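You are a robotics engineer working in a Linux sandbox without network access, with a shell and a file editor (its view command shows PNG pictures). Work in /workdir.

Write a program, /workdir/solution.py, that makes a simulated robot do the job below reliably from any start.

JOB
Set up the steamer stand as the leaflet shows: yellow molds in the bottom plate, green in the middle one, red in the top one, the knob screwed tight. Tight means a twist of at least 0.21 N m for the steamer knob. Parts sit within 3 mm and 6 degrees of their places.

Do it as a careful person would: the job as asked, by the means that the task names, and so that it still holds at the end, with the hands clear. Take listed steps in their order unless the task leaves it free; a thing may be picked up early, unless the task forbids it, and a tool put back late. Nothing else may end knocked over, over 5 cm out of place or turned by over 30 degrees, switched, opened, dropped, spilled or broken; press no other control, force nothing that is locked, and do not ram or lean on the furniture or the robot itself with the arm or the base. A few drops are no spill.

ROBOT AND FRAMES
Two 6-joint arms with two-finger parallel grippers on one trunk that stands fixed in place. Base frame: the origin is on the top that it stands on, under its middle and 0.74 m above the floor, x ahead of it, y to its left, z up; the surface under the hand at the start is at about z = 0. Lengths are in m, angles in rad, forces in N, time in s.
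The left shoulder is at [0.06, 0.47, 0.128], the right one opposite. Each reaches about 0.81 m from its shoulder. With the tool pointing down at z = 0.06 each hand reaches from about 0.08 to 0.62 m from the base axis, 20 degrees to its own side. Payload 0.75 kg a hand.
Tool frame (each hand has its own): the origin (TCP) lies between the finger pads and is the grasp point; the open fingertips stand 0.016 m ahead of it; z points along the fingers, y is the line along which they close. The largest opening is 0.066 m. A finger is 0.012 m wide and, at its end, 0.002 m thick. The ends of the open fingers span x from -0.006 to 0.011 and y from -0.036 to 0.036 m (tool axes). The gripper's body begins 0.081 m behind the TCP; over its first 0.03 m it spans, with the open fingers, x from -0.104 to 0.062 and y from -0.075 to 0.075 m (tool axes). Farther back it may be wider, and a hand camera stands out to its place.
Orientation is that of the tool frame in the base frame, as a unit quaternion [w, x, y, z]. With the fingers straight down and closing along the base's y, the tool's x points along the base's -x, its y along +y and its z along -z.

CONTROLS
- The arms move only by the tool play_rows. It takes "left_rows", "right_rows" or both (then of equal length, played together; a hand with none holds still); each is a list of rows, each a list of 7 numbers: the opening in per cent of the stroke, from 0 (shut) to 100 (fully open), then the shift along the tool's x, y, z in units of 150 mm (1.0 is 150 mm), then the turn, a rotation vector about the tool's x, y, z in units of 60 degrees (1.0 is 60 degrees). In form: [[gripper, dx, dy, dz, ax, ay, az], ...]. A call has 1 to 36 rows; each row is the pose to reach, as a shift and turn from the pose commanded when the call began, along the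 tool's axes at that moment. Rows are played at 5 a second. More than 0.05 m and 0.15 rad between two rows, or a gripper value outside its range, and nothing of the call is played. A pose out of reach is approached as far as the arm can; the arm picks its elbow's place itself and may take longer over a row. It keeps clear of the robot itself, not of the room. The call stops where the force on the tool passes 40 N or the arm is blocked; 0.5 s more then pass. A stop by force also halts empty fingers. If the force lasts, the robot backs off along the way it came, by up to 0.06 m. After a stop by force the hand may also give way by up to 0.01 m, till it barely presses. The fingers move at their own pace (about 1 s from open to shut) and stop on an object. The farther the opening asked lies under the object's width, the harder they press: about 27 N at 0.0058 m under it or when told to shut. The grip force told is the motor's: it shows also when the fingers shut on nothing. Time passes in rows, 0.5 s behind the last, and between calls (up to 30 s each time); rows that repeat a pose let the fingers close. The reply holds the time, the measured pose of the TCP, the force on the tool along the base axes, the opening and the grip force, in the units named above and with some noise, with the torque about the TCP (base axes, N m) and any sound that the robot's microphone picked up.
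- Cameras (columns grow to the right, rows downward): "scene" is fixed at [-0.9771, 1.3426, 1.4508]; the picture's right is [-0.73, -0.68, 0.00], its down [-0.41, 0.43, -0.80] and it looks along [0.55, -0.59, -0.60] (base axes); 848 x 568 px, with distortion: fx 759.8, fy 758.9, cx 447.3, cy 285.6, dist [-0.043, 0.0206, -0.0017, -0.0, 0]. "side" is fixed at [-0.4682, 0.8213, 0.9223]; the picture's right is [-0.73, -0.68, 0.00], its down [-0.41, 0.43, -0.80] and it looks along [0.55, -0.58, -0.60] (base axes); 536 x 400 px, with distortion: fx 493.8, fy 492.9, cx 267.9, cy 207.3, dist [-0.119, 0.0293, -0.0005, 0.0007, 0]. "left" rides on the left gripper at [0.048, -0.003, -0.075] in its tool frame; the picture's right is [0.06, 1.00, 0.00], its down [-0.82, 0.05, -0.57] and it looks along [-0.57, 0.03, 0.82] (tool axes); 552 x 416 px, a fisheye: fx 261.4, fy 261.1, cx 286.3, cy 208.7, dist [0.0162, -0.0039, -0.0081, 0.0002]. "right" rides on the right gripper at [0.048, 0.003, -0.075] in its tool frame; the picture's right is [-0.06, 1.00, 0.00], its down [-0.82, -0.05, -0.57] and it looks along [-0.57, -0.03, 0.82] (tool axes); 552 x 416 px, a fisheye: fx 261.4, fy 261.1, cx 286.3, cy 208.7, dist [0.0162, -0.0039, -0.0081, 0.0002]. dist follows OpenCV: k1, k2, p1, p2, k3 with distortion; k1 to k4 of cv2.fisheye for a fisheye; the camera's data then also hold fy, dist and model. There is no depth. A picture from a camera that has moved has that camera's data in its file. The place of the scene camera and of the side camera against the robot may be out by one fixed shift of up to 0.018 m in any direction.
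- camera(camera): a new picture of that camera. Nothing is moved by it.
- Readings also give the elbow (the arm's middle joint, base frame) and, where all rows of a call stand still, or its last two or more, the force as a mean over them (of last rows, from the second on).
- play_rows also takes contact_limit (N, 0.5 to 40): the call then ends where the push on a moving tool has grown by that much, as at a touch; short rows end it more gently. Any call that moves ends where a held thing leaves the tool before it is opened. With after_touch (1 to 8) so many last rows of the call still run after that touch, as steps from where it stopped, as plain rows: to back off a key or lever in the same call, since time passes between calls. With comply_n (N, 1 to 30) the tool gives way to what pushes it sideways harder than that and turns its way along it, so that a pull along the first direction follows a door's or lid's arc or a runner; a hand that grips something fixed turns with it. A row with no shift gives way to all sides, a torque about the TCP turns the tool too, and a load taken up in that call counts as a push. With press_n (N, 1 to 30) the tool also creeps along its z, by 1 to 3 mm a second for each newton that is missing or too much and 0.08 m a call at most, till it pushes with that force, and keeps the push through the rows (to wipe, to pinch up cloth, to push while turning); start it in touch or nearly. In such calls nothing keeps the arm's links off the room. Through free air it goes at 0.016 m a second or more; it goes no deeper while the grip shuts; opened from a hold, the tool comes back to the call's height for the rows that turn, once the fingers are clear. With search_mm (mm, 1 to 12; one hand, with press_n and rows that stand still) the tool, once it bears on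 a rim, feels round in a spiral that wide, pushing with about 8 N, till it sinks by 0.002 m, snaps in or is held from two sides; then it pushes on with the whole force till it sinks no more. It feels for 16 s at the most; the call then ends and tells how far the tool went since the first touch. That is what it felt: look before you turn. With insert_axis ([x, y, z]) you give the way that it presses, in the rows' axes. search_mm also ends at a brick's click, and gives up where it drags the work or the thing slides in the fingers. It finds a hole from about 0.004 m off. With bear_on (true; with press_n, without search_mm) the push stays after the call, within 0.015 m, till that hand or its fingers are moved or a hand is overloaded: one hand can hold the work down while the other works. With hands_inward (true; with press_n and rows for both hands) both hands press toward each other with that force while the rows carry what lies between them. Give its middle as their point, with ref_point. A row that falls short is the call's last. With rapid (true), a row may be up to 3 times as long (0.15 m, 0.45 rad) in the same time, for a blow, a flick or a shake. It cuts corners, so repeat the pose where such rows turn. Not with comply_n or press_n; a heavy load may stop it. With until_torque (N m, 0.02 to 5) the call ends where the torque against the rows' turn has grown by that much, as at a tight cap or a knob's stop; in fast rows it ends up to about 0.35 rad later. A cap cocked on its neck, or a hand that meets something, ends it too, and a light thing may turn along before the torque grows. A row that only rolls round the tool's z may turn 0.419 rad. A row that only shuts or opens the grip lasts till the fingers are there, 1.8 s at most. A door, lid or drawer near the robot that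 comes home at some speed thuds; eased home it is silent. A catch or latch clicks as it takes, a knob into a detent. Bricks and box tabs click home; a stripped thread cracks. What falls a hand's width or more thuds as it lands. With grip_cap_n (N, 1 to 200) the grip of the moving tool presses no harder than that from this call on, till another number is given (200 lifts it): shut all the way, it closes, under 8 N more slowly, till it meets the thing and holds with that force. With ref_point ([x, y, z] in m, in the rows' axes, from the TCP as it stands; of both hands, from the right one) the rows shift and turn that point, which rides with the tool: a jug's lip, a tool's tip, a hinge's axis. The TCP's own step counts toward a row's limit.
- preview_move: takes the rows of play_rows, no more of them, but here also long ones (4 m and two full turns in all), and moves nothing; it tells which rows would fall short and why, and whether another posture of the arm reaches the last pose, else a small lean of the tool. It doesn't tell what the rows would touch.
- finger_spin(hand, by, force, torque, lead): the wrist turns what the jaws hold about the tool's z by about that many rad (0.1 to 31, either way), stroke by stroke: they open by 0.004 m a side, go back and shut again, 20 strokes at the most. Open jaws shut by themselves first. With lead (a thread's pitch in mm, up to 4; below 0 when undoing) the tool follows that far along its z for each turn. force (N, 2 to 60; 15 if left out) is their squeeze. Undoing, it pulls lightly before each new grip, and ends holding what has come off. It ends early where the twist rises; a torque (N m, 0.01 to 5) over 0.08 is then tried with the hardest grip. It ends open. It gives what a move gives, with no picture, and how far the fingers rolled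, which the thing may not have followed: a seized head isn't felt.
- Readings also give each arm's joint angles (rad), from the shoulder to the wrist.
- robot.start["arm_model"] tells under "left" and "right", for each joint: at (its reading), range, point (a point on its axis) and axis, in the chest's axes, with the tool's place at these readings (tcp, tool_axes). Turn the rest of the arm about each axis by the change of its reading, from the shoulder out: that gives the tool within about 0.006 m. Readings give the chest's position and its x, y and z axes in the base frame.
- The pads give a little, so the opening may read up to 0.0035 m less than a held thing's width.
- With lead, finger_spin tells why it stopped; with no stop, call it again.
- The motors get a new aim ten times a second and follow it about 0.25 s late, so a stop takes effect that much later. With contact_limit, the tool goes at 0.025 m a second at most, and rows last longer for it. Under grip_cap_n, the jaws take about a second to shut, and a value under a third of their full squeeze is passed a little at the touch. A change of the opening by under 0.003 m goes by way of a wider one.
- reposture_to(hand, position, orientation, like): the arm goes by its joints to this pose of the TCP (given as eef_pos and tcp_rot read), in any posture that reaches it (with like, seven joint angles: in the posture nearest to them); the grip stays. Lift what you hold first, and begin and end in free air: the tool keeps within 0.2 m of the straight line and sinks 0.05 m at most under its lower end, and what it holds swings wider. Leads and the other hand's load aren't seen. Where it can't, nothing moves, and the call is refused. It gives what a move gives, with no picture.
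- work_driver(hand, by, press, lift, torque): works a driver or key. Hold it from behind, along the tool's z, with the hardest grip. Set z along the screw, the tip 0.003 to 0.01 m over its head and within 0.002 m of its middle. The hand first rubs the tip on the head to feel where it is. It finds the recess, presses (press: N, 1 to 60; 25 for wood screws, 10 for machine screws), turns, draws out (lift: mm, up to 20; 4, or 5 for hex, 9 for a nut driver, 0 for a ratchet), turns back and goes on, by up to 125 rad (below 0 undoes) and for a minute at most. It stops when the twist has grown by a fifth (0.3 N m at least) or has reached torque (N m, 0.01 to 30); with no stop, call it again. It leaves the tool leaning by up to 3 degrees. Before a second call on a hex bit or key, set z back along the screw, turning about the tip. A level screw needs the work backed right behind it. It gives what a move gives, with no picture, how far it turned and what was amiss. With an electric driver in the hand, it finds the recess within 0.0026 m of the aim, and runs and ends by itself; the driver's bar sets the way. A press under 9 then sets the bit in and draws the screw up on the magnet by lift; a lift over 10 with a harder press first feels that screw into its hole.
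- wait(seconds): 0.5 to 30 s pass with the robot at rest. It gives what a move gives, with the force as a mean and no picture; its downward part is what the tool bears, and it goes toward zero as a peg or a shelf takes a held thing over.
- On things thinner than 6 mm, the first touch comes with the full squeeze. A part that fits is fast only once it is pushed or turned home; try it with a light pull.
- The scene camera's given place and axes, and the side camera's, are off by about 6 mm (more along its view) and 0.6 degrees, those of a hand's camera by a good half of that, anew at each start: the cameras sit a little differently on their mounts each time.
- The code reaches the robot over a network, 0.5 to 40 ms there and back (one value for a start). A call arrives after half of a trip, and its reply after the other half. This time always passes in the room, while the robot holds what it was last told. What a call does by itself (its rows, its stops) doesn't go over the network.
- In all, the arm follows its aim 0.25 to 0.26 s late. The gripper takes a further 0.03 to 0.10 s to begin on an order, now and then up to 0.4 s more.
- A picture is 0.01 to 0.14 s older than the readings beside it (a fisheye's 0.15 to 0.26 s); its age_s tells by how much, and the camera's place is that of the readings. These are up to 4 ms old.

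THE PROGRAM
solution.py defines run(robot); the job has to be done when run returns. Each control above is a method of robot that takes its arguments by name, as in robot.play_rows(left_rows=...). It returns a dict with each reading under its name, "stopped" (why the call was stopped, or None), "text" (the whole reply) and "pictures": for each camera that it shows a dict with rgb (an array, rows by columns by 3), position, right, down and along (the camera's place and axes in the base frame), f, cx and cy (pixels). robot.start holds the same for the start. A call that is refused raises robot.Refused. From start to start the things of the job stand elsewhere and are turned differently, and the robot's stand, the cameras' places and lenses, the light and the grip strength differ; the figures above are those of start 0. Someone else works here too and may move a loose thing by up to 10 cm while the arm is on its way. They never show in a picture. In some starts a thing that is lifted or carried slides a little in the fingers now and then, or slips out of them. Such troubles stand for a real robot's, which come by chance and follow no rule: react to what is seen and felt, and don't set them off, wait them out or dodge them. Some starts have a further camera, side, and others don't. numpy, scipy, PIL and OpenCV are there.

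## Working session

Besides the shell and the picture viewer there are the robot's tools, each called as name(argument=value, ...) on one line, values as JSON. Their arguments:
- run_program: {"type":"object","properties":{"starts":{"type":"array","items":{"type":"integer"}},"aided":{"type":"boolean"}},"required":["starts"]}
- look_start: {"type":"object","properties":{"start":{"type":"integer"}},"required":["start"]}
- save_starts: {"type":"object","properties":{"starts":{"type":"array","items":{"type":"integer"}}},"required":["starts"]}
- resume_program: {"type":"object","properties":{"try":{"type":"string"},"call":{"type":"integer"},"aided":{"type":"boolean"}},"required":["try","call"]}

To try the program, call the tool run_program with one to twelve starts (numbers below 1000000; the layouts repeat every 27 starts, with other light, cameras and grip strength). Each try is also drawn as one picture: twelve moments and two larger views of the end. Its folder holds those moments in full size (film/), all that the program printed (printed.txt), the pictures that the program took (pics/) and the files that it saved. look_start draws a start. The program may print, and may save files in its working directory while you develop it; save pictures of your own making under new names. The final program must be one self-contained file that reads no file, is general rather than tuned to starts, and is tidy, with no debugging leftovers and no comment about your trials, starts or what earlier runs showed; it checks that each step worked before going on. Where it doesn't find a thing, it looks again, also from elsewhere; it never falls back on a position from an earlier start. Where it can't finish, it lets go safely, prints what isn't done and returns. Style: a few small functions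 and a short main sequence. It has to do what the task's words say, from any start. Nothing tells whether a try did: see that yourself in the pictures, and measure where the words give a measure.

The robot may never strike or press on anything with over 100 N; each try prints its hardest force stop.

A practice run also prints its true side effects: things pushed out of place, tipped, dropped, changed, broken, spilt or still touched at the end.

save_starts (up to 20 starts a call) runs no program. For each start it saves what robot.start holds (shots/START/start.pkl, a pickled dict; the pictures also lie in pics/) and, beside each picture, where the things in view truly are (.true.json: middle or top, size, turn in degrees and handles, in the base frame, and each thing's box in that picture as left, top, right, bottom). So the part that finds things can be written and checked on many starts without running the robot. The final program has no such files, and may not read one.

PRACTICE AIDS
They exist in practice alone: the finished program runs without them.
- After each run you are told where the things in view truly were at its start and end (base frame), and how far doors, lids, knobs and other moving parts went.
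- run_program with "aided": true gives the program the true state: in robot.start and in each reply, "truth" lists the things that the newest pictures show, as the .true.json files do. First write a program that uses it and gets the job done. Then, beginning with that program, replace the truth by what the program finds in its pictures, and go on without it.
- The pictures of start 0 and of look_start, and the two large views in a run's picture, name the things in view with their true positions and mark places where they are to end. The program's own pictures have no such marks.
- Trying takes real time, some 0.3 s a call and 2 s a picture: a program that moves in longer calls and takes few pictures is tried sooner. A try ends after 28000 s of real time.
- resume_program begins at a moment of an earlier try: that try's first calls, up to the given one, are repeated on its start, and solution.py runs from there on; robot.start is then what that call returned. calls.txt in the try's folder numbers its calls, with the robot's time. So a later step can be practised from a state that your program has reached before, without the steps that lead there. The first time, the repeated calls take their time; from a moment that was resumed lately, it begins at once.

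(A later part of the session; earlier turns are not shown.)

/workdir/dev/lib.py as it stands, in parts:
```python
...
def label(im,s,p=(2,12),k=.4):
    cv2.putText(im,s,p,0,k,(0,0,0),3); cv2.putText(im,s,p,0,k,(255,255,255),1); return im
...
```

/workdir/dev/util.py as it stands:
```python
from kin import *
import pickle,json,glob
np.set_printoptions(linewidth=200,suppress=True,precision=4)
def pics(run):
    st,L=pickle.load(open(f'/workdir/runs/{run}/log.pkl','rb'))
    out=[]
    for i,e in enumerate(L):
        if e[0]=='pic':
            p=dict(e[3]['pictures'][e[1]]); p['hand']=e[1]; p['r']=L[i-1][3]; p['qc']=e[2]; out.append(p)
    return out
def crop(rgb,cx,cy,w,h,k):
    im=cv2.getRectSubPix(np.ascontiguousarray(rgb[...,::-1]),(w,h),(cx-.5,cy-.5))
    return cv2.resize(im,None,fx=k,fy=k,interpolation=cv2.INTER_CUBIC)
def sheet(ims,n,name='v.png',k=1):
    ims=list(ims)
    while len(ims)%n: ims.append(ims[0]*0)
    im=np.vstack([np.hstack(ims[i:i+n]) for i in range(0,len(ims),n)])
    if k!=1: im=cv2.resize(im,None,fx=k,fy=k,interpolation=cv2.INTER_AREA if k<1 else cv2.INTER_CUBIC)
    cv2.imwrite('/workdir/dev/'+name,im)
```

View /workdir/dev/v.png

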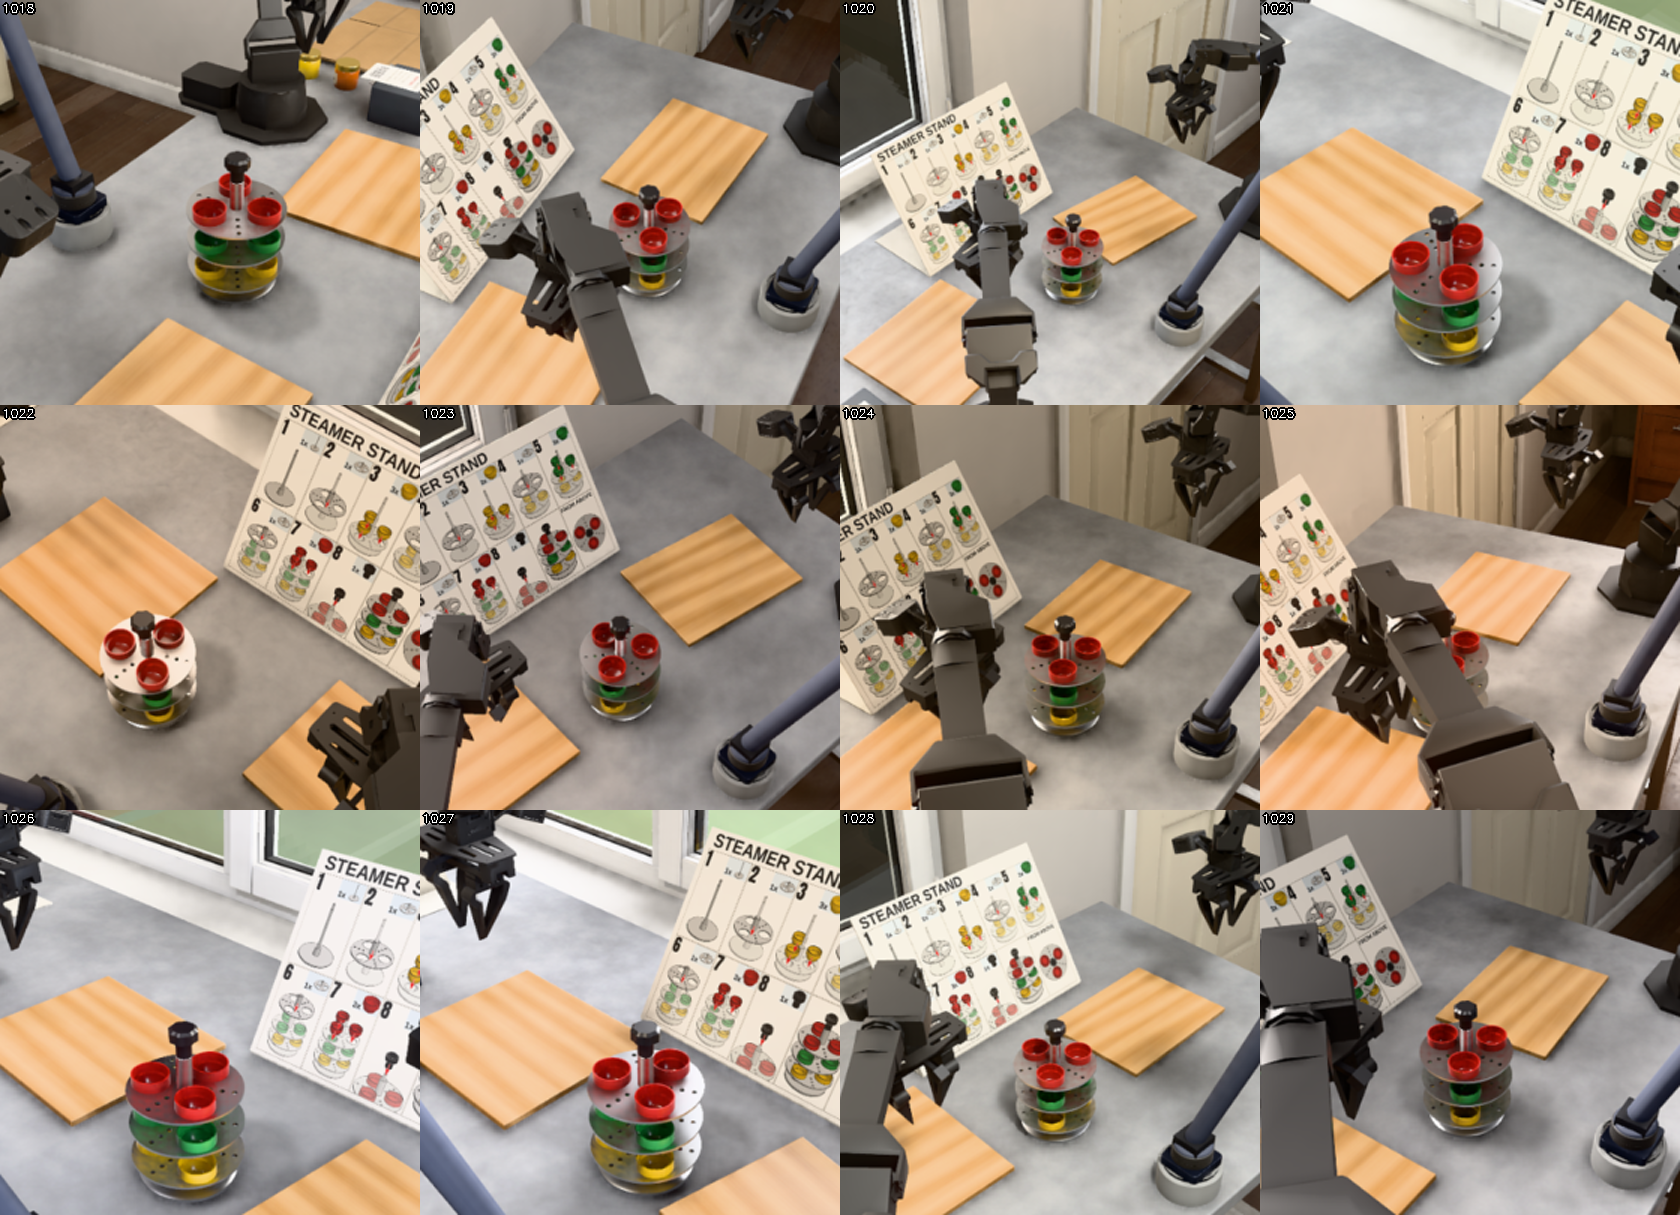

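run_program(starts=[1030,1031,1032,1033,1034,1035,1036,1037,1038,1039,1040,1041])

```text
start 1030: the program ran to its end; ended at 1409 s after 627 calls; force stops 0; side effects: none; picture: runs/034_start1030/film.png
truly, at the start (base frame, m): steamer foot middle [0.176, 0.076, 0.091], turned 109.0 degrees; steamer plate middle [0.226, 0.394, 0.033], turned -90.0 degrees; batter mold middle [0.166, -0.129, 0.024], turned 174.0 degrees; batter mold middle [0.253, -0.285, 0.024], turned -98.0 degrees; batter mold middle [0.387, -0.231, 0.018], turned 167.0 degrees; steamer plate middle [0.226, 0.246, 0.033], turned -90.0 degrees; batter mold middle [0.192, -0.209, 0.024], turned -98.0 degrees; batter mold middle [0.271, -0.153, 0.024], turned -98.0 degrees; batter mold middle [0.322, -0.295, 0.024], turned -98.0 degrees; steamer plate middle [0.356, 0.32, 0.033], turned -30.0 degrees; batter mold middle [0.183, -0.276, 0.024], turned -98.0 degrees; batter mold middle [0.262, -0.219, 0.024], turned -98.0 degrees; batter mold middle [0.34, -0.162, 0.024], turned -98.0 degrees; steamer knob middle [0.243, -0.356, 0.028], turned -98.0 degrees; steamer mold board middle [0.257, -0.252, 0.005], turned -98.0 degrees; steamer stand leaflet middle [0.567, 0.016, 0.133], turned -89.0 degrees
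truly, at the end (base frame, m): steamer foot middle [0.248, 0.042, 0.091], turned 100.0 degrees; steamer plate middle [0.247, 0.042, 0.142], turned -29.0 degrees; batter mold middle [0.227, 0.076, 0.032], turned 45.0 degrees; batter mold middle [0.287, 0.042, 0.033], turned 56.0 degrees; batter mold middle [0.228, 0.009, 0.032], turned -91.0 degrees; steamer plate middle [0.247, 0.043, 0.052], turned -30.0 degrees; batter mold middle [0.288, 0.043, 0.077], turned 23.0 degrees; batter mold middle [0.228, 0.076, 0.077], turned -93.0 degrees; batter mold middle [0.228, 0.007, 0.077], turned -42.0 degrees; steamer plate middle [0.248, 0.042, 0.097], turned -149.0 degrees; batter mold middle [0.228, 0.007, 0.122], turned -10.0 degrees; batter mold middle [0.288, 0.042, 0.122], turned -96.0 degrees; batter mold middle [0.228, 0.076, 0.122], turned -87.0 degrees; steamer knob middle [0.248, 0.042, 0.182], turned -173.0 degrees; steamer plate board middle [0.29, 0.32, 0.005], turned -90.0 degrees; steamer mold board middle [0.257, -0.252, 0.005], turned -98.0 degrees
The knob is tight at 0.38 N m.

start 1031: the program ran to its end; ended at 1366 s after 616 calls; force stops 0; side effects: none; picture: runs/034_start1031/film.png
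truly, at the start (base frame, m): steamer foot middle [0.303, 0.082, 0.091], turned 51.0 degrees; steamer plate middle [0.276, 0.444, 0.033], turned -90.0 degrees; batter mold middle [0.248, -0.098, 0.024], turned -90.0 degrees; batter mold middle [0.319, -0.232, 0.024], turned -90.0 degrees; batter mold middle [0.441, -0.16, 0.018], turned -81.0 degrees; steamer plate middle [0.276, 0.296, 0.033], turned -90.0 degrees; batter mold middle [0.194, -0.158, 0.018], turned 21.0 degrees; batter mold middle [0.318, -0.098, 0.024], turned -90.0 degrees; batter mold middle [0.405, -0.229, 0.024], turned 109.0 degrees; steamer plate middle [0.406, 0.37, 0.033], turned -30.0 degrees; batter mold middle [0.249, -0.232, 0.024], turned -90.0 degrees; batter mold middle [0.318, -0.165, 0.024], turned -90.0 degrees; batter mold middle [0.388, -0.098, 0.024], turned -90.0 degrees; steamer knob middle [0.319, -0.303, 0.028], turned -90.0 degrees; steamer mold board middle [0.319, -0.198, 0.005], turned -90.0 degrees; steamer stand leaflet middle [0.622, 0.076, 0.133], turned -90.0 degrees
truly, at the end (base frame, m): steamer foot middle [0.269, 0.037, 0.091], turned 39.0 degrees; steamer plate middle [0.269, 0.037, 0.142], turned -30.0 degrees; batter mold middle [0.25, 0.072, 0.032], turned 140.0 degrees; batter mold middle [0.311, 0.037, 0.033], turned 82.0 degrees; batter mold middle [0.25, 0.002, 0.032], turned -66.0 degrees; steamer plate middle [0.27, 0.037, 0.052], turned -30.0 degrees; batter mold middle [0.249, 0.002, 0.077], turned -69.0 degrees; batter mold middle [0.248, 0.072, 0.077], turned 162.0 degrees; batter mold middle [0.309, 0.037, 0.077], turned -98.0 degrees; steamer plate middle [0.269, 0.037, 0.097], turned -150.0 degrees; batter mold middle [0.249, 0.002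, 0.122], turned -151.0 degrees; batter mold middle [0.309, 0.037, 0.122], turned -92.0 degrees; batter mold middle [0.248, 0.071, 0.122], turned -90.0 degrees; steamer knob middle [0.269, 0.037, 0.182], turned -37.0 degrees; steamer plate board middle [0.34, 0.37, 0.005], turned -90.0 degrees; steamer mold board middle [0.319, -0.198, 0.005], turned -90.0 degrees
The knob is tight at 0.36 N m.

start 1032: the program ran to its end; ended at 1329 s after 589 calls; force stops 0; side effects: none; picture: runs/034_start1032/film.png
truly, at the start (base frame, m): steamer foot middle [0.245, 0.051, 0.091], turned -162.0 degrees; steamer plate middle [0.236, 0.48, 0.033], turned -88.0 degrees; batter mold middle [0.135, -0.104, 0.014], turned -84.0 degrees; batter mold middle [0.29, -0.244, 0.024], turned -90.0 degrees; batter mold middle [0.36, -0.177, 0.024], turned -90.0 degrees; steamer plate middle [0.241, 0.332, 0.033], turned -88.0 degrees; batter mold middle [0.22, -0.177, 0.024], turned -90.0 degrees; batter mold middle [0.29, -0.11, 0.024], turned -90.0 degrees; batter mold middle [0.36, -0.244, 0.024], turned -90.0 degrees; steamer plate middle [0.369, 0.41, 0.033], turned -28.0 degrees; batter mold middle [0.22, -0.244, 0.024], turned -90.0 degrees; batter mold middle [0.29, -0.177, 0.024], turned -90.0 degrees; batter mold middle [0.36, -0.11, 0.024], turned -90.0 degrees; steamer knob middle [0.29, -0.315, 0.028], turned -90.0 degrees; steamer mold board middle [0.29, -0.21, 0.005], turned -90.0 degrees; steamer stand leaflet middle [0.538, 0.024, 0.133], turned -95.0 degrees
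truly, at the end (base frame, m): steamer foot middle [0.245, 0.05, 0.091], turned -164.0 degrees; steamer plate middle [0.246, 0.05, 0.142], turned 98.0 degrees; batter mold middle [0.22, 0.081, 0.033], turned 175.0 degrees; batter mold middle [0.23, 0.012, 0.032], turned -9.0 degrees; batter mold middle [0.285, 0.055, 0.033], turned -82.0 degrees; steamer plate middle [0.246, 0.05, 0.052], turned -22.0 degrees; batter mold middle [0.285, 0.055, 0.077], turned -82.0 degrees; batter mold middle [0.22, 0.081, 0.077], turned -82.0 degrees; batter mold middle [0.23, 0.013, 0.077], turned -22.0 degrees; steamer plate middle [0.245, 0.05, 0.097], turned -22.0 degrees; batter mold middle [0.231, 0.012, 0.122], turned -162.0 degrees; batter mold middle [0.285, 0.055, 0.122], turned -83.0 degrees; batter mold middle [0.221, 0.081, 0.122], turned 169.0 degrees; steamer knob middle [0.245, 0.05, 0.182], turned -164.0 degrees; steamer plate board middle [0.303, 0.408, 0.005], turned -88.0 degrees; steamer mold board middle [0.29, -0.21, 0.005], turned -90.0 degrees
The knob is tight at 0.36 N m.

start 1033: the program ran to its end; ended at 1320 s after 605 calls; force stops 0; side effects: none; picture: runs/034_start1033/film.png
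truly, at the start (base frame, m): steamer foot middle [0.197, -0.049, 0.091], turned 129.0 degrees; steamer plate middle [0.276, 0.344, 0.033], turned -90.0 degrees; batter mold middle [0.2, -0.196, 0.014], turned -90.0 degrees; batter mold middle [0.34, -0.344, 0.024], turned -90.0 degrees; batter mold middle [0.41, -0.277, 0.024], turned -90.0 degrees; steamer plate middle [0.276, 0.196, 0.033], turned -90.0 degrees; batter mold middle [0.206, -0.273, 0.018], turned -19.0 degrees; batter mold middle [0.34, -0.21, 0.024], turned -90.0 degrees; batter mold middle [0.41, -0.344, 0.024], turned -90.0 degrees; steamer plate middle [0.406, 0.27, 0.033], turned -30.0 degrees; batter mold middle [0.27, -0.344, 0.024], turned -90.0 degrees; batter mold middle [0.34, -0.277, 0.024], turned -90.0 degrees; batter mold middle [0.41, -0.21, 0.024], turned -90.0 degrees; steamer knob middle [0.34, -0.415, 0.028], turned -90.0 degrees; steamer mold board middle [0.34, -0.31, 0.005], turned -90.0 degrees; steamer stand leaflet middle [0.606, 0.004, 0.133], turned -90.0 degrees
truly, at the end (base frame, m): steamer foot middle [0.239, 0.031, 0.091], turned 121.0 degrees; steamer plate middle [0.239, 0.031, 0.142], turned -24.0 degrees; batter mold middle [0.215, 0.062, 0.033], turned -95.0 degrees; batter mold middle [0.223, -0.006, 0.032], turned 75.0 degrees; batter mold middle [0.279, 0.036, 0.032], turned 99.0 degrees; steamer plate middle [0.239, 0.031, 0.052], turned -24.0 degrees; batter mold middle [0.224, -0.006, 0.077], turned -96.0 degrees; batter mold middle [0.215, 0.062, 0.077], turned -65.0 degrees; batter mold middle [0.279, 0.037, 0.077], turned 88.0 degrees; steamer plate middle [0.239, 0.031, 0.097], turned -143.0 degrees; batter mold middle [0.224, -0.005, 0.122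], turned -151.0 degrees; batter mold middle [0.279, 0.036, 0.122], turned -63.0 degrees; batter mold middle [0.215, 0.063, 0.122], turned -72.0 degrees; steamer knob middle [0.239, 0.031, 0.182], turned -47.0 degrees; steamer plate board middle [0.34, 0.27, 0.005], turned -90.0 degrees; steamer mold board middle [0.34, -0.31, 0.005], turned -90.0 degrees
The knob is tight at 0.37 N m.

start 1034: the program ran to its end; ended at 1326 s after 617 calls; force stops 0; side effects: none; picture: runs/034_start1034/film.png
truly, at the start (base frame, m): steamer foot middle [0.391, 0.038, 0.091], turned 162.0 degrees; steamer plate middle [0.278, 0.373, 0.033], turned -98.0 degrees; batter mold middle [0.248, -0.199, 0.024], turned -80.0 degrees; batter mold middle [0.329, -0.323, 0.024], turned 172.0 degrees; batter mold middle [0.397, -0.242, 0.024], turned -80.0 degrees; steamer plate middle [0.182, 0.151, 0.031], turned -121.0 degrees; batter mold middle [0.259, -0.266, 0.024], turned -80.0 degrees; batter mold middle [0.317, -0.188, 0.024], turned -80.0 degrees; batter mold middle [0.408, -0.308, 0.024], turned -80.0 degrees; steamer plate middle [0.396, 0.281, 0.033], turned -38.0 degrees; batter mold middle [0.27, -0.332, 0.024], turned -80.0 degrees; batter mold middle [0.328, -0.254, 0.024], turned -80.0 degrees; batter mold middle [0.386, -0.176, 0.024], turned -80.0 degrees; steamer knob middle [0.351, -0.39, 0.028], turned -80.0 degrees; steamer plate board middle [0.33, 0.291, 0.005], turned -98.0 degrees; steamer stand leaflet middle [0.604, -0.007, 0.133], turned -90.0 degrees
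truly, at the end (base frame, m): steamer foot middle [0.271, 0.039, 0.091], turned 150.0 degrees; steamer plate middle [0.271, 0.039, 0.142], turned -26.0 degrees; batter mold middle [0.248, 0.073, 0.032], turned -84.0 degrees; batter mold middle [0.253, 0.002, 0.032], turned -102.0 degrees; batter mold middle [0.311, 0.042, 0.033], turned -24.0 degrees; steamer plate middle [0.271, 0.039, 0.052], turned -26.0 degrees; batter mold middle [0.253, 0.003, 0.077], turned 45.0 degrees; batter mold middle [0.248, 0.072, 0.077], turned -56.0 degrees; batter mold middle [0.31, 0.041, 0.077], turned 86.0 degrees; steamer plate middle [0.271, 0.039, 0.097], turned -146.0 degrees; batter mold middle [0.253, 0.002, 0.122], turned -84.0 degrees; batter mold middle [0.311, 0.041, 0.122], turned -45.0 degrees; batter mold middle [0.249, 0.071, 0.122], turned -68.0 degrees; steamer knob middle [0.271, 0.039, 0.182], turned 10.0 degrees; steamer plate board middle [0.33, 0.291, 0.005], turned -98.0 degrees; steamer mold board middle [0.333, -0.286, 0.005], turned -80.0 degrees
The knob is tight at 0.39 N m.

start 1035: the program ran to its end; ended at 1469 s after 695 calls; force stops 0; side effects: none; picture: runs/034_start1035/film.png
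truly, at the start (base frame, m): steamer foot middle [0.319, -0.005, 0.091], turned 71.0 degrees; steamer plate middle [0.223, 0.427, 0.033], turned 3.0 degrees; batter mold middle [0.196, -0.145, 0.019], turned -53.0 degrees; batter mold middle [0.315, -0.289, 0.024], turned -91.0 degrees; batter mold middle [0.443, -0.218, 0.018], turned -93.0 degrees; steamer plate middle [0.282, 0.252, 0.033], turned -86.0 degrees; batter mold middle [0.246, -0.221, 0.024], turned -91.0 degrees; batter mold middle [0.317, -0.155, 0.024], turned -91.0 degrees; batter mold middle [0.385, -0.29, 0.024], turned -91.0 degrees; steamer plate middle [0.407, 0.335, 0.033], turned -26.0 degrees; batter mold middle [0.245, -0.288, 0.024], turned -91.0 degrees; batter mold middle [0.316, -0.222, 0.024], turned -91.0 degrees; batter mold middle [0.442, -0.162, 0.018], turned -7.0 degrees; steamer knob middle [0.315, -0.36, 0.028], turned -91.0 degrees; steamer mold board middle [0.316, -0.255, 0.005], turned -91.0 degrees; steamer stand leaflet middle [0.612, -0.01, 0.133], turned -93.0 degrees
truly, at the end (base frame, m): steamer foot middle [0.262, 0.046, 0.091], turned 63.0 degrees; steamer plate middle [0.262, 0.046, 0.142], turned -149.0 degrees; batter mold middle [0.243, 0.011, 0.032], turned -122.0 degrees; batter mold middle [0.242, 0.08, 0.033], turned 98.0 degrees; batter mold middle [0.303, 0.047, 0.032], turned -1.0 degrees; steamer plate middle [0.262, 0.045, 0.052], turned -30.0 degrees; batter mold middle [0.241, 0.012, 0.077], turned -51.0 degrees; batter mold middle [0.242, 0.081, 0.077], turned -81.0 degrees; batter mold middle [0.302, 0.047, 0.077], turned 70.0 degrees; steamer plate middle [0.262, 0.046, 0.097], turned -150.0 degrees; batter mold middle [0.302, 0.046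, 0.122], turned 76.0 degrees; batter mold middle [0.241, 0.08, 0.122], turned -80.0 degrees; batter mold middle [0.242, 0.012, 0.122], turned 24.0 degrees; steamer knob middle [0.262, 0.046, 0.182], turned -131.0 degrees; steamer mold board middle [0.316, -0.255, 0.005], turned -91.0 degrees; steamer plate board middle [0.341, 0.33, 0.005], turned -86.0 degrees
Trouble: the right arm stopped: stopped in row 6 (right hand): the held thing left the tool; the commanded pose is now the measured one
The knob is tight at 0.36 N m.

start 1036: the program ran to its end; ended at 1448 s after 655 calls; force stops 0; side effects: none; picture: runs/034_start1036/film.png
truly, at the start (base frame, m): steamer foot middle [0.349, -0.003, 0.091], turned -153.0 degrees; steamer plate middle [0.211, 0.444, 0.033], turned 93.0 degrees; batter mold middle [0.27, -0.141, 0.024], turned -96.0 degrees; batter mold middle [0.326, -0.282, 0.024], turned -96.0 degrees; batter mold middle [0.441, -0.223, 0.024], turned -41.0 degrees; steamer plate middle [0.301, 0.216, 0.032], turned -4.0 degrees; batter mold middle [0.263, -0.208, 0.024], turned -96.0 degrees; batter mold middle [0.34, -0.149, 0.024], turned -96.0 degrees; batter mold middle [0.396, -0.289, 0.024], turned -96.0 degrees; steamer plate middle [0.475, 0.397, 0.033], turned 83.0 degrees; batter mold middle [0.256, -0.275, 0.024], turned -96.0 degrees; batter mold middle [0.333, -0.215, 0.024], turned -96.0 degrees; batter mold middle [0.467, -0.151, 0.018], turned 98.0 degrees; steamer knob middle [0.337, -0.346, 0.028], turned 38.0 degrees; steamer mold board middle [0.329, -0.248, 0.005], turned -96.0 degrees; steamer stand leaflet middle [0.612, 0.043, 0.133], turned -92.0 degrees
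truly, at the end (base frame, m): steamer foot middle [0.258, 0.047, 0.091], turned -159.0 degrees; steamer plate middle [0.258, 0.047, 0.142], turned -142.0 degrees; batter mold middle [0.234, 0.077, 0.032], turned 159.0 degrees; batter mold middle [0.241, 0.009, 0.032], turned 33.0 degrees; batter mold middle [0.298, 0.05, 0.033], turned 115.0 degrees; steamer plate middle [0.257, 0.046, 0.052], turned 97.0 degrees; batter mold middle [0.234, 0.078, 0.077], turned -80.0 degrees; batter mold middle [0.243, 0.009, 0.077], turned -141.0 degrees; batter mold middle [0.298, 0.051, 0.077], turned 58.0 degrees; steamer plate middle [0.258, 0.046, 0.097], turned 97.0 degrees; batter mold middle [0.299, 0.051, 0.122], turned -98.0 degrees; batter mold middle [0.234, 0.078, 0.122], turned -10.0 degrees; batter mold middle [0.242, 0.009, 0.122], turned 177.0 degrees; steamer knob middle [0.258, 0.047, 0.182], turned 147.0 degrees; steamer mold board middle [0.329, -0.248, 0.005], turned -96.0 degrees; steamer plate board middle [0.348, 0.369, 0.005], turned -87.0 degrees
The knob is tight at 0.37 N m.

start 1037: the program ran to its end; ended at 1405 s after 623 calls; force stops 0; side effects: none; picture: runs/034_start1037/film.png
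truly, at the start (base frame, m): steamer foot middle [0.149, 0.068, 0.091], turned -48.0 degrees; steamer plate middle [0.277, 0.419, 0.033], turned -88.0 degrees; batter mold middle [0.241, -0.189, 0.024], turned -80.0 degrees; batter mold middle [0.333, -0.31, 0.024], turned -80.0 degrees; batter mold middle [0.441, -0.217, 0.018], turned -89.0 degrees; steamer plate middle [0.282, 0.271, 0.033], turned -88.0 degrees; batter mold middle [0.252, -0.256, 0.024], turned -80.0 degrees; batter mold middle [0.31, -0.178, 0.024], turned -80.0 degrees; batter mold middle [0.402, -0.298, 0.024], turned -80.0 degrees; steamer plate middle [0.409, 0.349, 0.033], turned -28.0 degrees; batter mold middle [0.264, -0.322, 0.024], turned -80.0 degrees; batter mold middle [0.321, -0.244, 0.024], turned -80.0 degrees; batter mold middle [0.379, -0.166, 0.024], turned -80.0 degrees; steamer knob middle [0.345, -0.38, 0.028], turned -80.0 degrees; steamer mold board middle [0.327, -0.276, 0.005], turned -80.0 degrees; steamer stand leaflet middle [0.608, 0.03, 0.133], turned -89.0 degrees
truly, at the end (base frame, m): steamer foot middle [0.24, 0.047, 0.091], turned -36.0 degrees; steamer plate middle [0.24, 0.046, 0.142], turned -21.0 degrees; batter mold middle [0.215, 0.077, 0.032], turned -64.0 degrees; batter mold middle [0.28, 0.053, 0.033], turned 88.0 degrees; batter mold middle [0.225, 0.01, 0.033], turned 19.0 degrees; steamer plate middle [0.24, 0.047, 0.052], turned -22.0 degrees; batter mold middle [0.226, 0.009, 0.077], turned 49.0 degrees; batter mold middle [0.215, 0.076, 0.077], turned 179.0 degrees; batter mold middle [0.279, 0.053, 0.077], turned 93.0 degrees; steamer plate middle [0.24, 0.046, 0.097], turned -21.0 degrees; batter mold middle [0.227, 0.008, 0.122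], turned 48.0 degrees; batter mold middle [0.281, 0.052, 0.122], turned 57.0 degrees; batter mold middle [0.216, 0.077, 0.122], turned -53.0 degrees; steamer knob middle [0.24, 0.047, 0.182], turned -119.0 degrees; steamer mold board middle [0.327, -0.276, 0.005], turned -80.0 degrees; steamer plate board middle [0.343, 0.347, 0.005], turned -88.0 degrees
The knob is tight at 0.38 N m.

start 1038: the program ran to its end; ended at 1383 s after 634 calls; force stops 0; side effects: none; picture: runs/034_start1038/film.png
truly, at the start (base frame, m): steamer foot middle [0.407, -0.057, 0.091], turned -32.0 degrees; steamer plate middle [0.245, 0.402, 0.033], turned 15.0 degrees; batter mold middle [0.253, -0.23, 0.024], turned -84.0 degrees; batter mold middle [0.337, -0.355, 0.024], turned -84.0 degrees; batter mold middle [0.399, -0.281, 0.024], turned -84.0 degrees; steamer plate middle [0.193, 0.198, 0.031], turned -21.0 degrees; batter mold middle [0.26, -0.296, 0.024], turned -84.0 degrees; batter mold middle [0.322, -0.222, 0.024], turned -84.0 degrees; batter mold middle [0.425, -0.343, 0.024], turned -92.0 degrees; steamer plate middle [0.469, 0.32, 0.033], turned -89.0 degrees; batter mold middle [0.267, -0.363, 0.024], turned -84.0 degrees; batter mold middle [0.33, -0.289, 0.024], turned -84.0 degrees; batter mold middle [0.392, -0.215, 0.024], turned -84.0 degrees; steamer knob middle [0.345, -0.426, 0.028], turned -84.0 degrees; steamer mold board middle [0.333, -0.322, 0.005], turned -84.0 degrees; steamer stand leaflet middle [0.609, -0.043, 0.133], turned -89.0 degrees
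truly, at the end (base frame, m): steamer foot middle [0.256, 0.032, 0.091], turned -17.0 degrees; steamer plate middle [0.256, 0.033, 0.142], turned 89.0 degrees; batter mold middle [0.236, 0.066, 0.032], turned -74.0 degrees; batter mold middle [0.237, -0.003, 0.032], turned -52.0 degrees; batter mold middle [0.298, 0.032, 0.032], turned 77.0 degrees; steamer plate middle [0.257, 0.032, 0.052], turned 90.0 degrees; batter mold middle [0.235, -0.002, 0.077], turned 54.0 degrees; batter mold middle [0.236, 0.068, 0.077], turned -83.0 degrees; batter mold middle [0.296, 0.033, 0.077], turned -54.0 degrees; steamer plate middle [0.256, 0.033, 0.097], turned -31.0 degrees; batter mold middle [0.236, -0.001, 0.122], turned 45.0 degrees; batter mold middle [0.295, 0.032, 0.122], turned 47.0 degrees; batter mold middle [0.237, 0.068, 0.122], turned -74.0 degrees; steamer knob middle [0.256, 0.032, 0.182], turned 50.0 degrees; steamer mold board middle [0.333, -0.322, 0.005], turned -84.0 degrees; steamer plate board middle [0.34, 0.302, 0.005], turned -90.0 degrees
The knob is tight at 0.36 N m.

start 1039: the program ran to its end; ended at 1529 s after 670 calls; force stops 0; side effects: none; picture: runs/034_start1039/film.png
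truly, at the start (base frame, m): steamer foot middle [0.388, 0.033, 0.091], turned -112.0 degrees; steamer plate middle [0.276, 0.394, 0.033], turned -90.0 degrees; batter mold middle [0.252, -0.158, 0.024], turned -87.0 degrees; batter mold middle [0.329, -0.289, 0.024], turned -87.0 degrees; batter mold middle [0.395, -0.218, 0.024], turned -87.0 degrees; steamer plate middle [0.209, 0.237, 0.033], turned 1.0 degrees; batter mold middle [0.256, -0.225, 0.024], turned -87.0 degrees; batter mold middle [0.322, -0.155, 0.024], turned -87.0 degrees; batter mold middle [0.399, -0.285, 0.024], turned -87.0 degrees; steamer plate middle [0.406, 0.32, 0.033], turned -30.0 degrees; batter mold middle [0.259, -0.292, 0.024], turned -87.0 degrees; batter mold middle [0.325, -0.222, 0.024], turned -87.0 degrees; batter mold middle [0.392, -0.151, 0.024], turned -87.0 degrees; steamer knob middle [0.332, -0.359, 0.028], turned -87.0 degrees; steamer mold board middle [0.327, -0.255, 0.005], turned -87.0 degrees; steamer stand leaflet middle [0.614, -0.011, 0.133], turned -88.0 degrees
truly, at the end (base frame, m): steamer foot middle [0.275, 0.037, 0.091], turned -150.0 degrees; steamer plate middle [0.275, 0.037, 0.142], turned -33.0 degrees; batter mold middle [0.256, 0.073, 0.032], turned 159.0 degrees; batter mold middle [0.253, 0.005, 0.032], turned 39.0 degrees; batter mold middle [0.315, 0.035, 0.033], turned 41.0 degrees; steamer plate middle [0.275, 0.038, 0.052], turned 87.0 degrees; batter mold middle [0.315, 0.035, 0.077], turned -94.0 degrees; batter mold middle [0.256, 0.073, 0.077], turned -79.0 degrees; batter mold middle [0.252, 0.004, 0.077], turned -82.0 degrees; steamer plate middle [0.275, 0.037, 0.097], turned -152.0 degrees; batter mold middle [0.253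, 0.004, 0.122], turned 28.0 degrees; batter mold middle [0.315, 0.034, 0.122], turned -82.0 degrees; batter mold middle [0.256, 0.073, 0.122], turned -72.0 degrees; steamer knob middle [0.275, 0.037, 0.182], turned -13.0 degrees; steamer plate board middle [0.34, 0.32, 0.005], turned -90.0 degrees; steamer mold board middle [0.327, -0.255, 0.005], turned -87.0 degrees
Trouble: there is no sure way to grip the yellow mold
The knob is tight at 0.38 N m.

start 1040: the program ran to its end; ended at 1314 s after 603 calls; force stops 0; side effects: none; picture: runs/034_start1040/film.png
truly, at the start (base frame, m): steamer foot middle [0.237, 0.032, 0.091], turned -81.0 degrees; steamer plate middle [0.226, 0.444, 0.033], turned -90.0 degrees; batter mold middle [0.18, -0.087, 0.018], turned -39.0 degrees; batter mold middle [0.274, -0.255, 0.024], turned -101.0 degrees; batter mold middle [0.356, -0.203, 0.024], turned -101.0 degrees; steamer plate middle [0.159, 0.286, 0.033], turned 13.0 degrees; batter mold middle [0.219, -0.175, 0.024], turned -101.0 degrees; batter mold middle [0.3, -0.123, 0.024], turned -101.0 degrees; batter mold middle [0.343, -0.269, 0.024], turned -101.0 degrees; steamer plate middle [0.356, 0.37, 0.033], turned -30.0 degrees; batter mold middle [0.206, -0.241, 0.024], turned -101.0 degrees; batter mold middle [0.287, -0.189, 0.024], turned -101.0 degrees; batter mold middle [0.369, -0.137, 0.024], turned -101.0 degrees; steamer knob middle [0.26, -0.324, 0.028], turned -101.0 degrees; steamer mold board middle [0.281, -0.222, 0.005], turned -101.0 degrees; steamer stand leaflet middle [0.553, 0.054, 0.133], turned -89.0 degrees
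truly, at the end (base frame, m): steamer foot middle [0.234, 0.032, 0.091], turned -83.0 degrees; steamer plate middle [0.235, 0.033, 0.142], turned 97.0 degrees; batter mold middle [0.217, -0.005, 0.033], turned -64.0 degrees; batter mold middle [0.273, 0.036, 0.032], turned 64.0 degrees; batter mold middle [0.209, 0.064, 0.032], turned -29.0 degrees; steamer plate middle [0.234, 0.032, 0.052], turned 96.0 degrees; batter mold middle [0.218, -0.004, 0.077], turned -133.0 degrees; batter mold middle [0.21, 0.064, 0.077], turned 151.0 degrees; batter mold middle [0.274, 0.036, 0.077], turned 90.0 degrees; steamer plate middle [0.234, 0.032, 0.097], turned -144.0 degrees; batter mold middle [0.219, -0.004, 0.122], turned 175.0 degrees; batter mold middle [0.274, 0.038, 0.122], turned -88.0 degrees; batter mold middle [0.21, 0.065, 0.122], turned -97.0 degrees; steamer knob middle [0.234, 0.032, 0.182], turned -168.0 degrees; steamer plate board middle [0.29, 0.37, 0.005], turned -90.0 degrees; steamer mold board middle [0.281, -0.222, 0.005], turned -101.0 degrees
The knob is tight at 0.37 N m.

start 1041: the program ran to its end; ended at 1384 s after 627 calls; force stops 0; side effects: none; picture: runs/034_start1041/film.png
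truly, at the start (base frame, m): steamer foot middle [0.158, 0.048, 0.091], turned 43.0 degrees; steamer plate middle [0.276, 0.394, 0.033], turned -90.0 degrees; batter mold middle [0.172, -0.148, 0.014], turned 84.0 degrees; batter mold middle [0.339, -0.279, 0.024], turned -88.0 degrees; batter mold middle [0.468, -0.207, 0.018], turned 148.0 degrees; steamer plate middle [0.276, 0.246, 0.033], turned -90.0 degrees; batter mold middle [0.267, -0.214, 0.024], turned -88.0 degrees; batter mold middle [0.288, -0.15, 0.024], turned 159.0 degrees; batter mold middle [0.409, -0.276, 0.024], turned -88.0 degrees; steamer plate middle [0.406, 0.32, 0.033], turned -30.0 degrees; batter mold middle [0.269, -0.281, 0.024], turned -88.0 degrees; batter mold middle [0.337, -0.212, 0.024], turned -88.0 degrees; batter mold middle [0.405, -0.143, 0.024], turned -88.0 degrees; steamer knob middle [0.342, -0.35, 0.028], turned -88.0 degrees; steamer plate board middle [0.34, 0.32, 0.005], turned -90.0 degrees; steamer mold board middle [0.338, -0.245, 0.005], turned -88.0 degrees
truly, at the end (base frame, m): steamer foot middle [0.248, 0.046, 0.091], turned 51.0 degrees; steamer plate middle [0.248, 0.046, 0.142], turned -27.0 degrees; batter mold middle [0.228, 0.08, 0.033], turned 68.0 degrees; batter mold middle [0.288, 0.046, 0.032], turned 72.0 degrees; batter mold middle [0.227, 0.012, 0.032], turned -83.0 degrees; steamer plate middle [0.248, 0.046, 0.052], turned -30.0 degrees; batter mold middle [0.289, 0.047, 0.077], turned 50.0 degrees; batter mold middle [0.227, 0.081, 0.077], turned 172.0 degrees; batter mold middle [0.229, 0.011, 0.077], turned -27.0 degrees; steamer plate middle [0.248, 0.046, 0.097], turned -149.0 degrees; batter mold middle [0.231, 0.011, 0.122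], turned -149.0 degrees; batter mold middle [0.288, 0.047, 0.122], turned -75.0 degrees; batter mold middle [0.227, 0.079, 0.122], turned -45.0 degrees; steamer knob middle [0.248, 0.046, 0.182], turned 11.0 degrees; steamer plate board middle [0.34, 0.32, 0.005], turned -90.0 degrees; steamer mold board middle [0.338, -0.245, 0.005], turned -88.0 degrees
The knob is tight at 0.38 N m.
```

```bash
cd /workdir/dev; python3 - <<'E'
from lib import *
ims=[]
for d in sorted(glob.glob('../runs/034_*')):
    im=cv2.imread(sorted(glob.glob(d+'/film/*'))[-1])[60:300,200:460]
    ims.append(label(cv2.resize(im,None,fx=1.2,fy=1.2,interpolation=cv2.INTER_CUBIC),d[-4:]))
sheet(ims,4)
E
cd ..; cmp solution.py runs/034_start1041/solution.py && cmp solution.py runs/033_start1018/solution.py && echo same; grep -nE "trace|open\(|pickle|truth|print\(" solution.py
```

```text
same
1129:            print(f"The knob is tight at {twist:.2f} N m.")
1149:            print("Trouble:", trouble)
1162:            print("Not done:", ", ".join(steps))
```

View /workdir/dev/v.png

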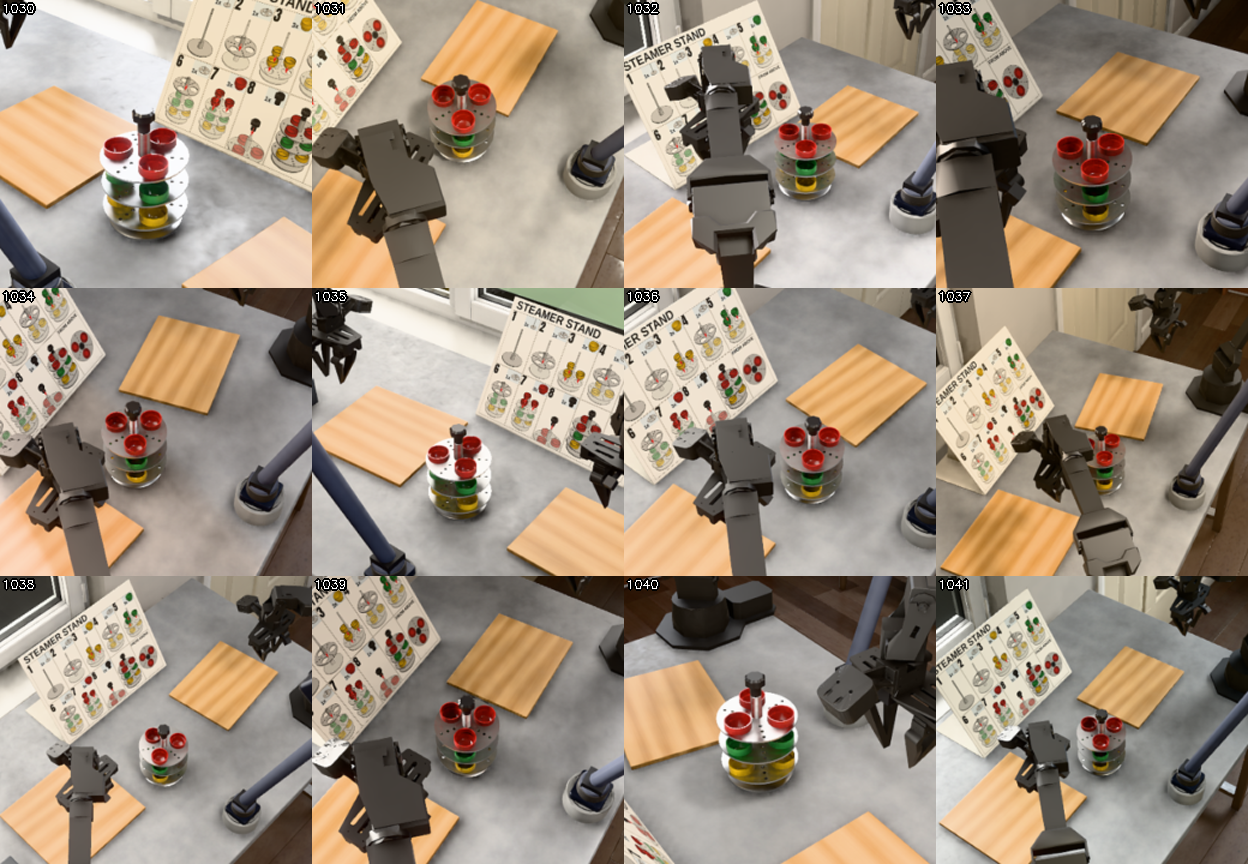

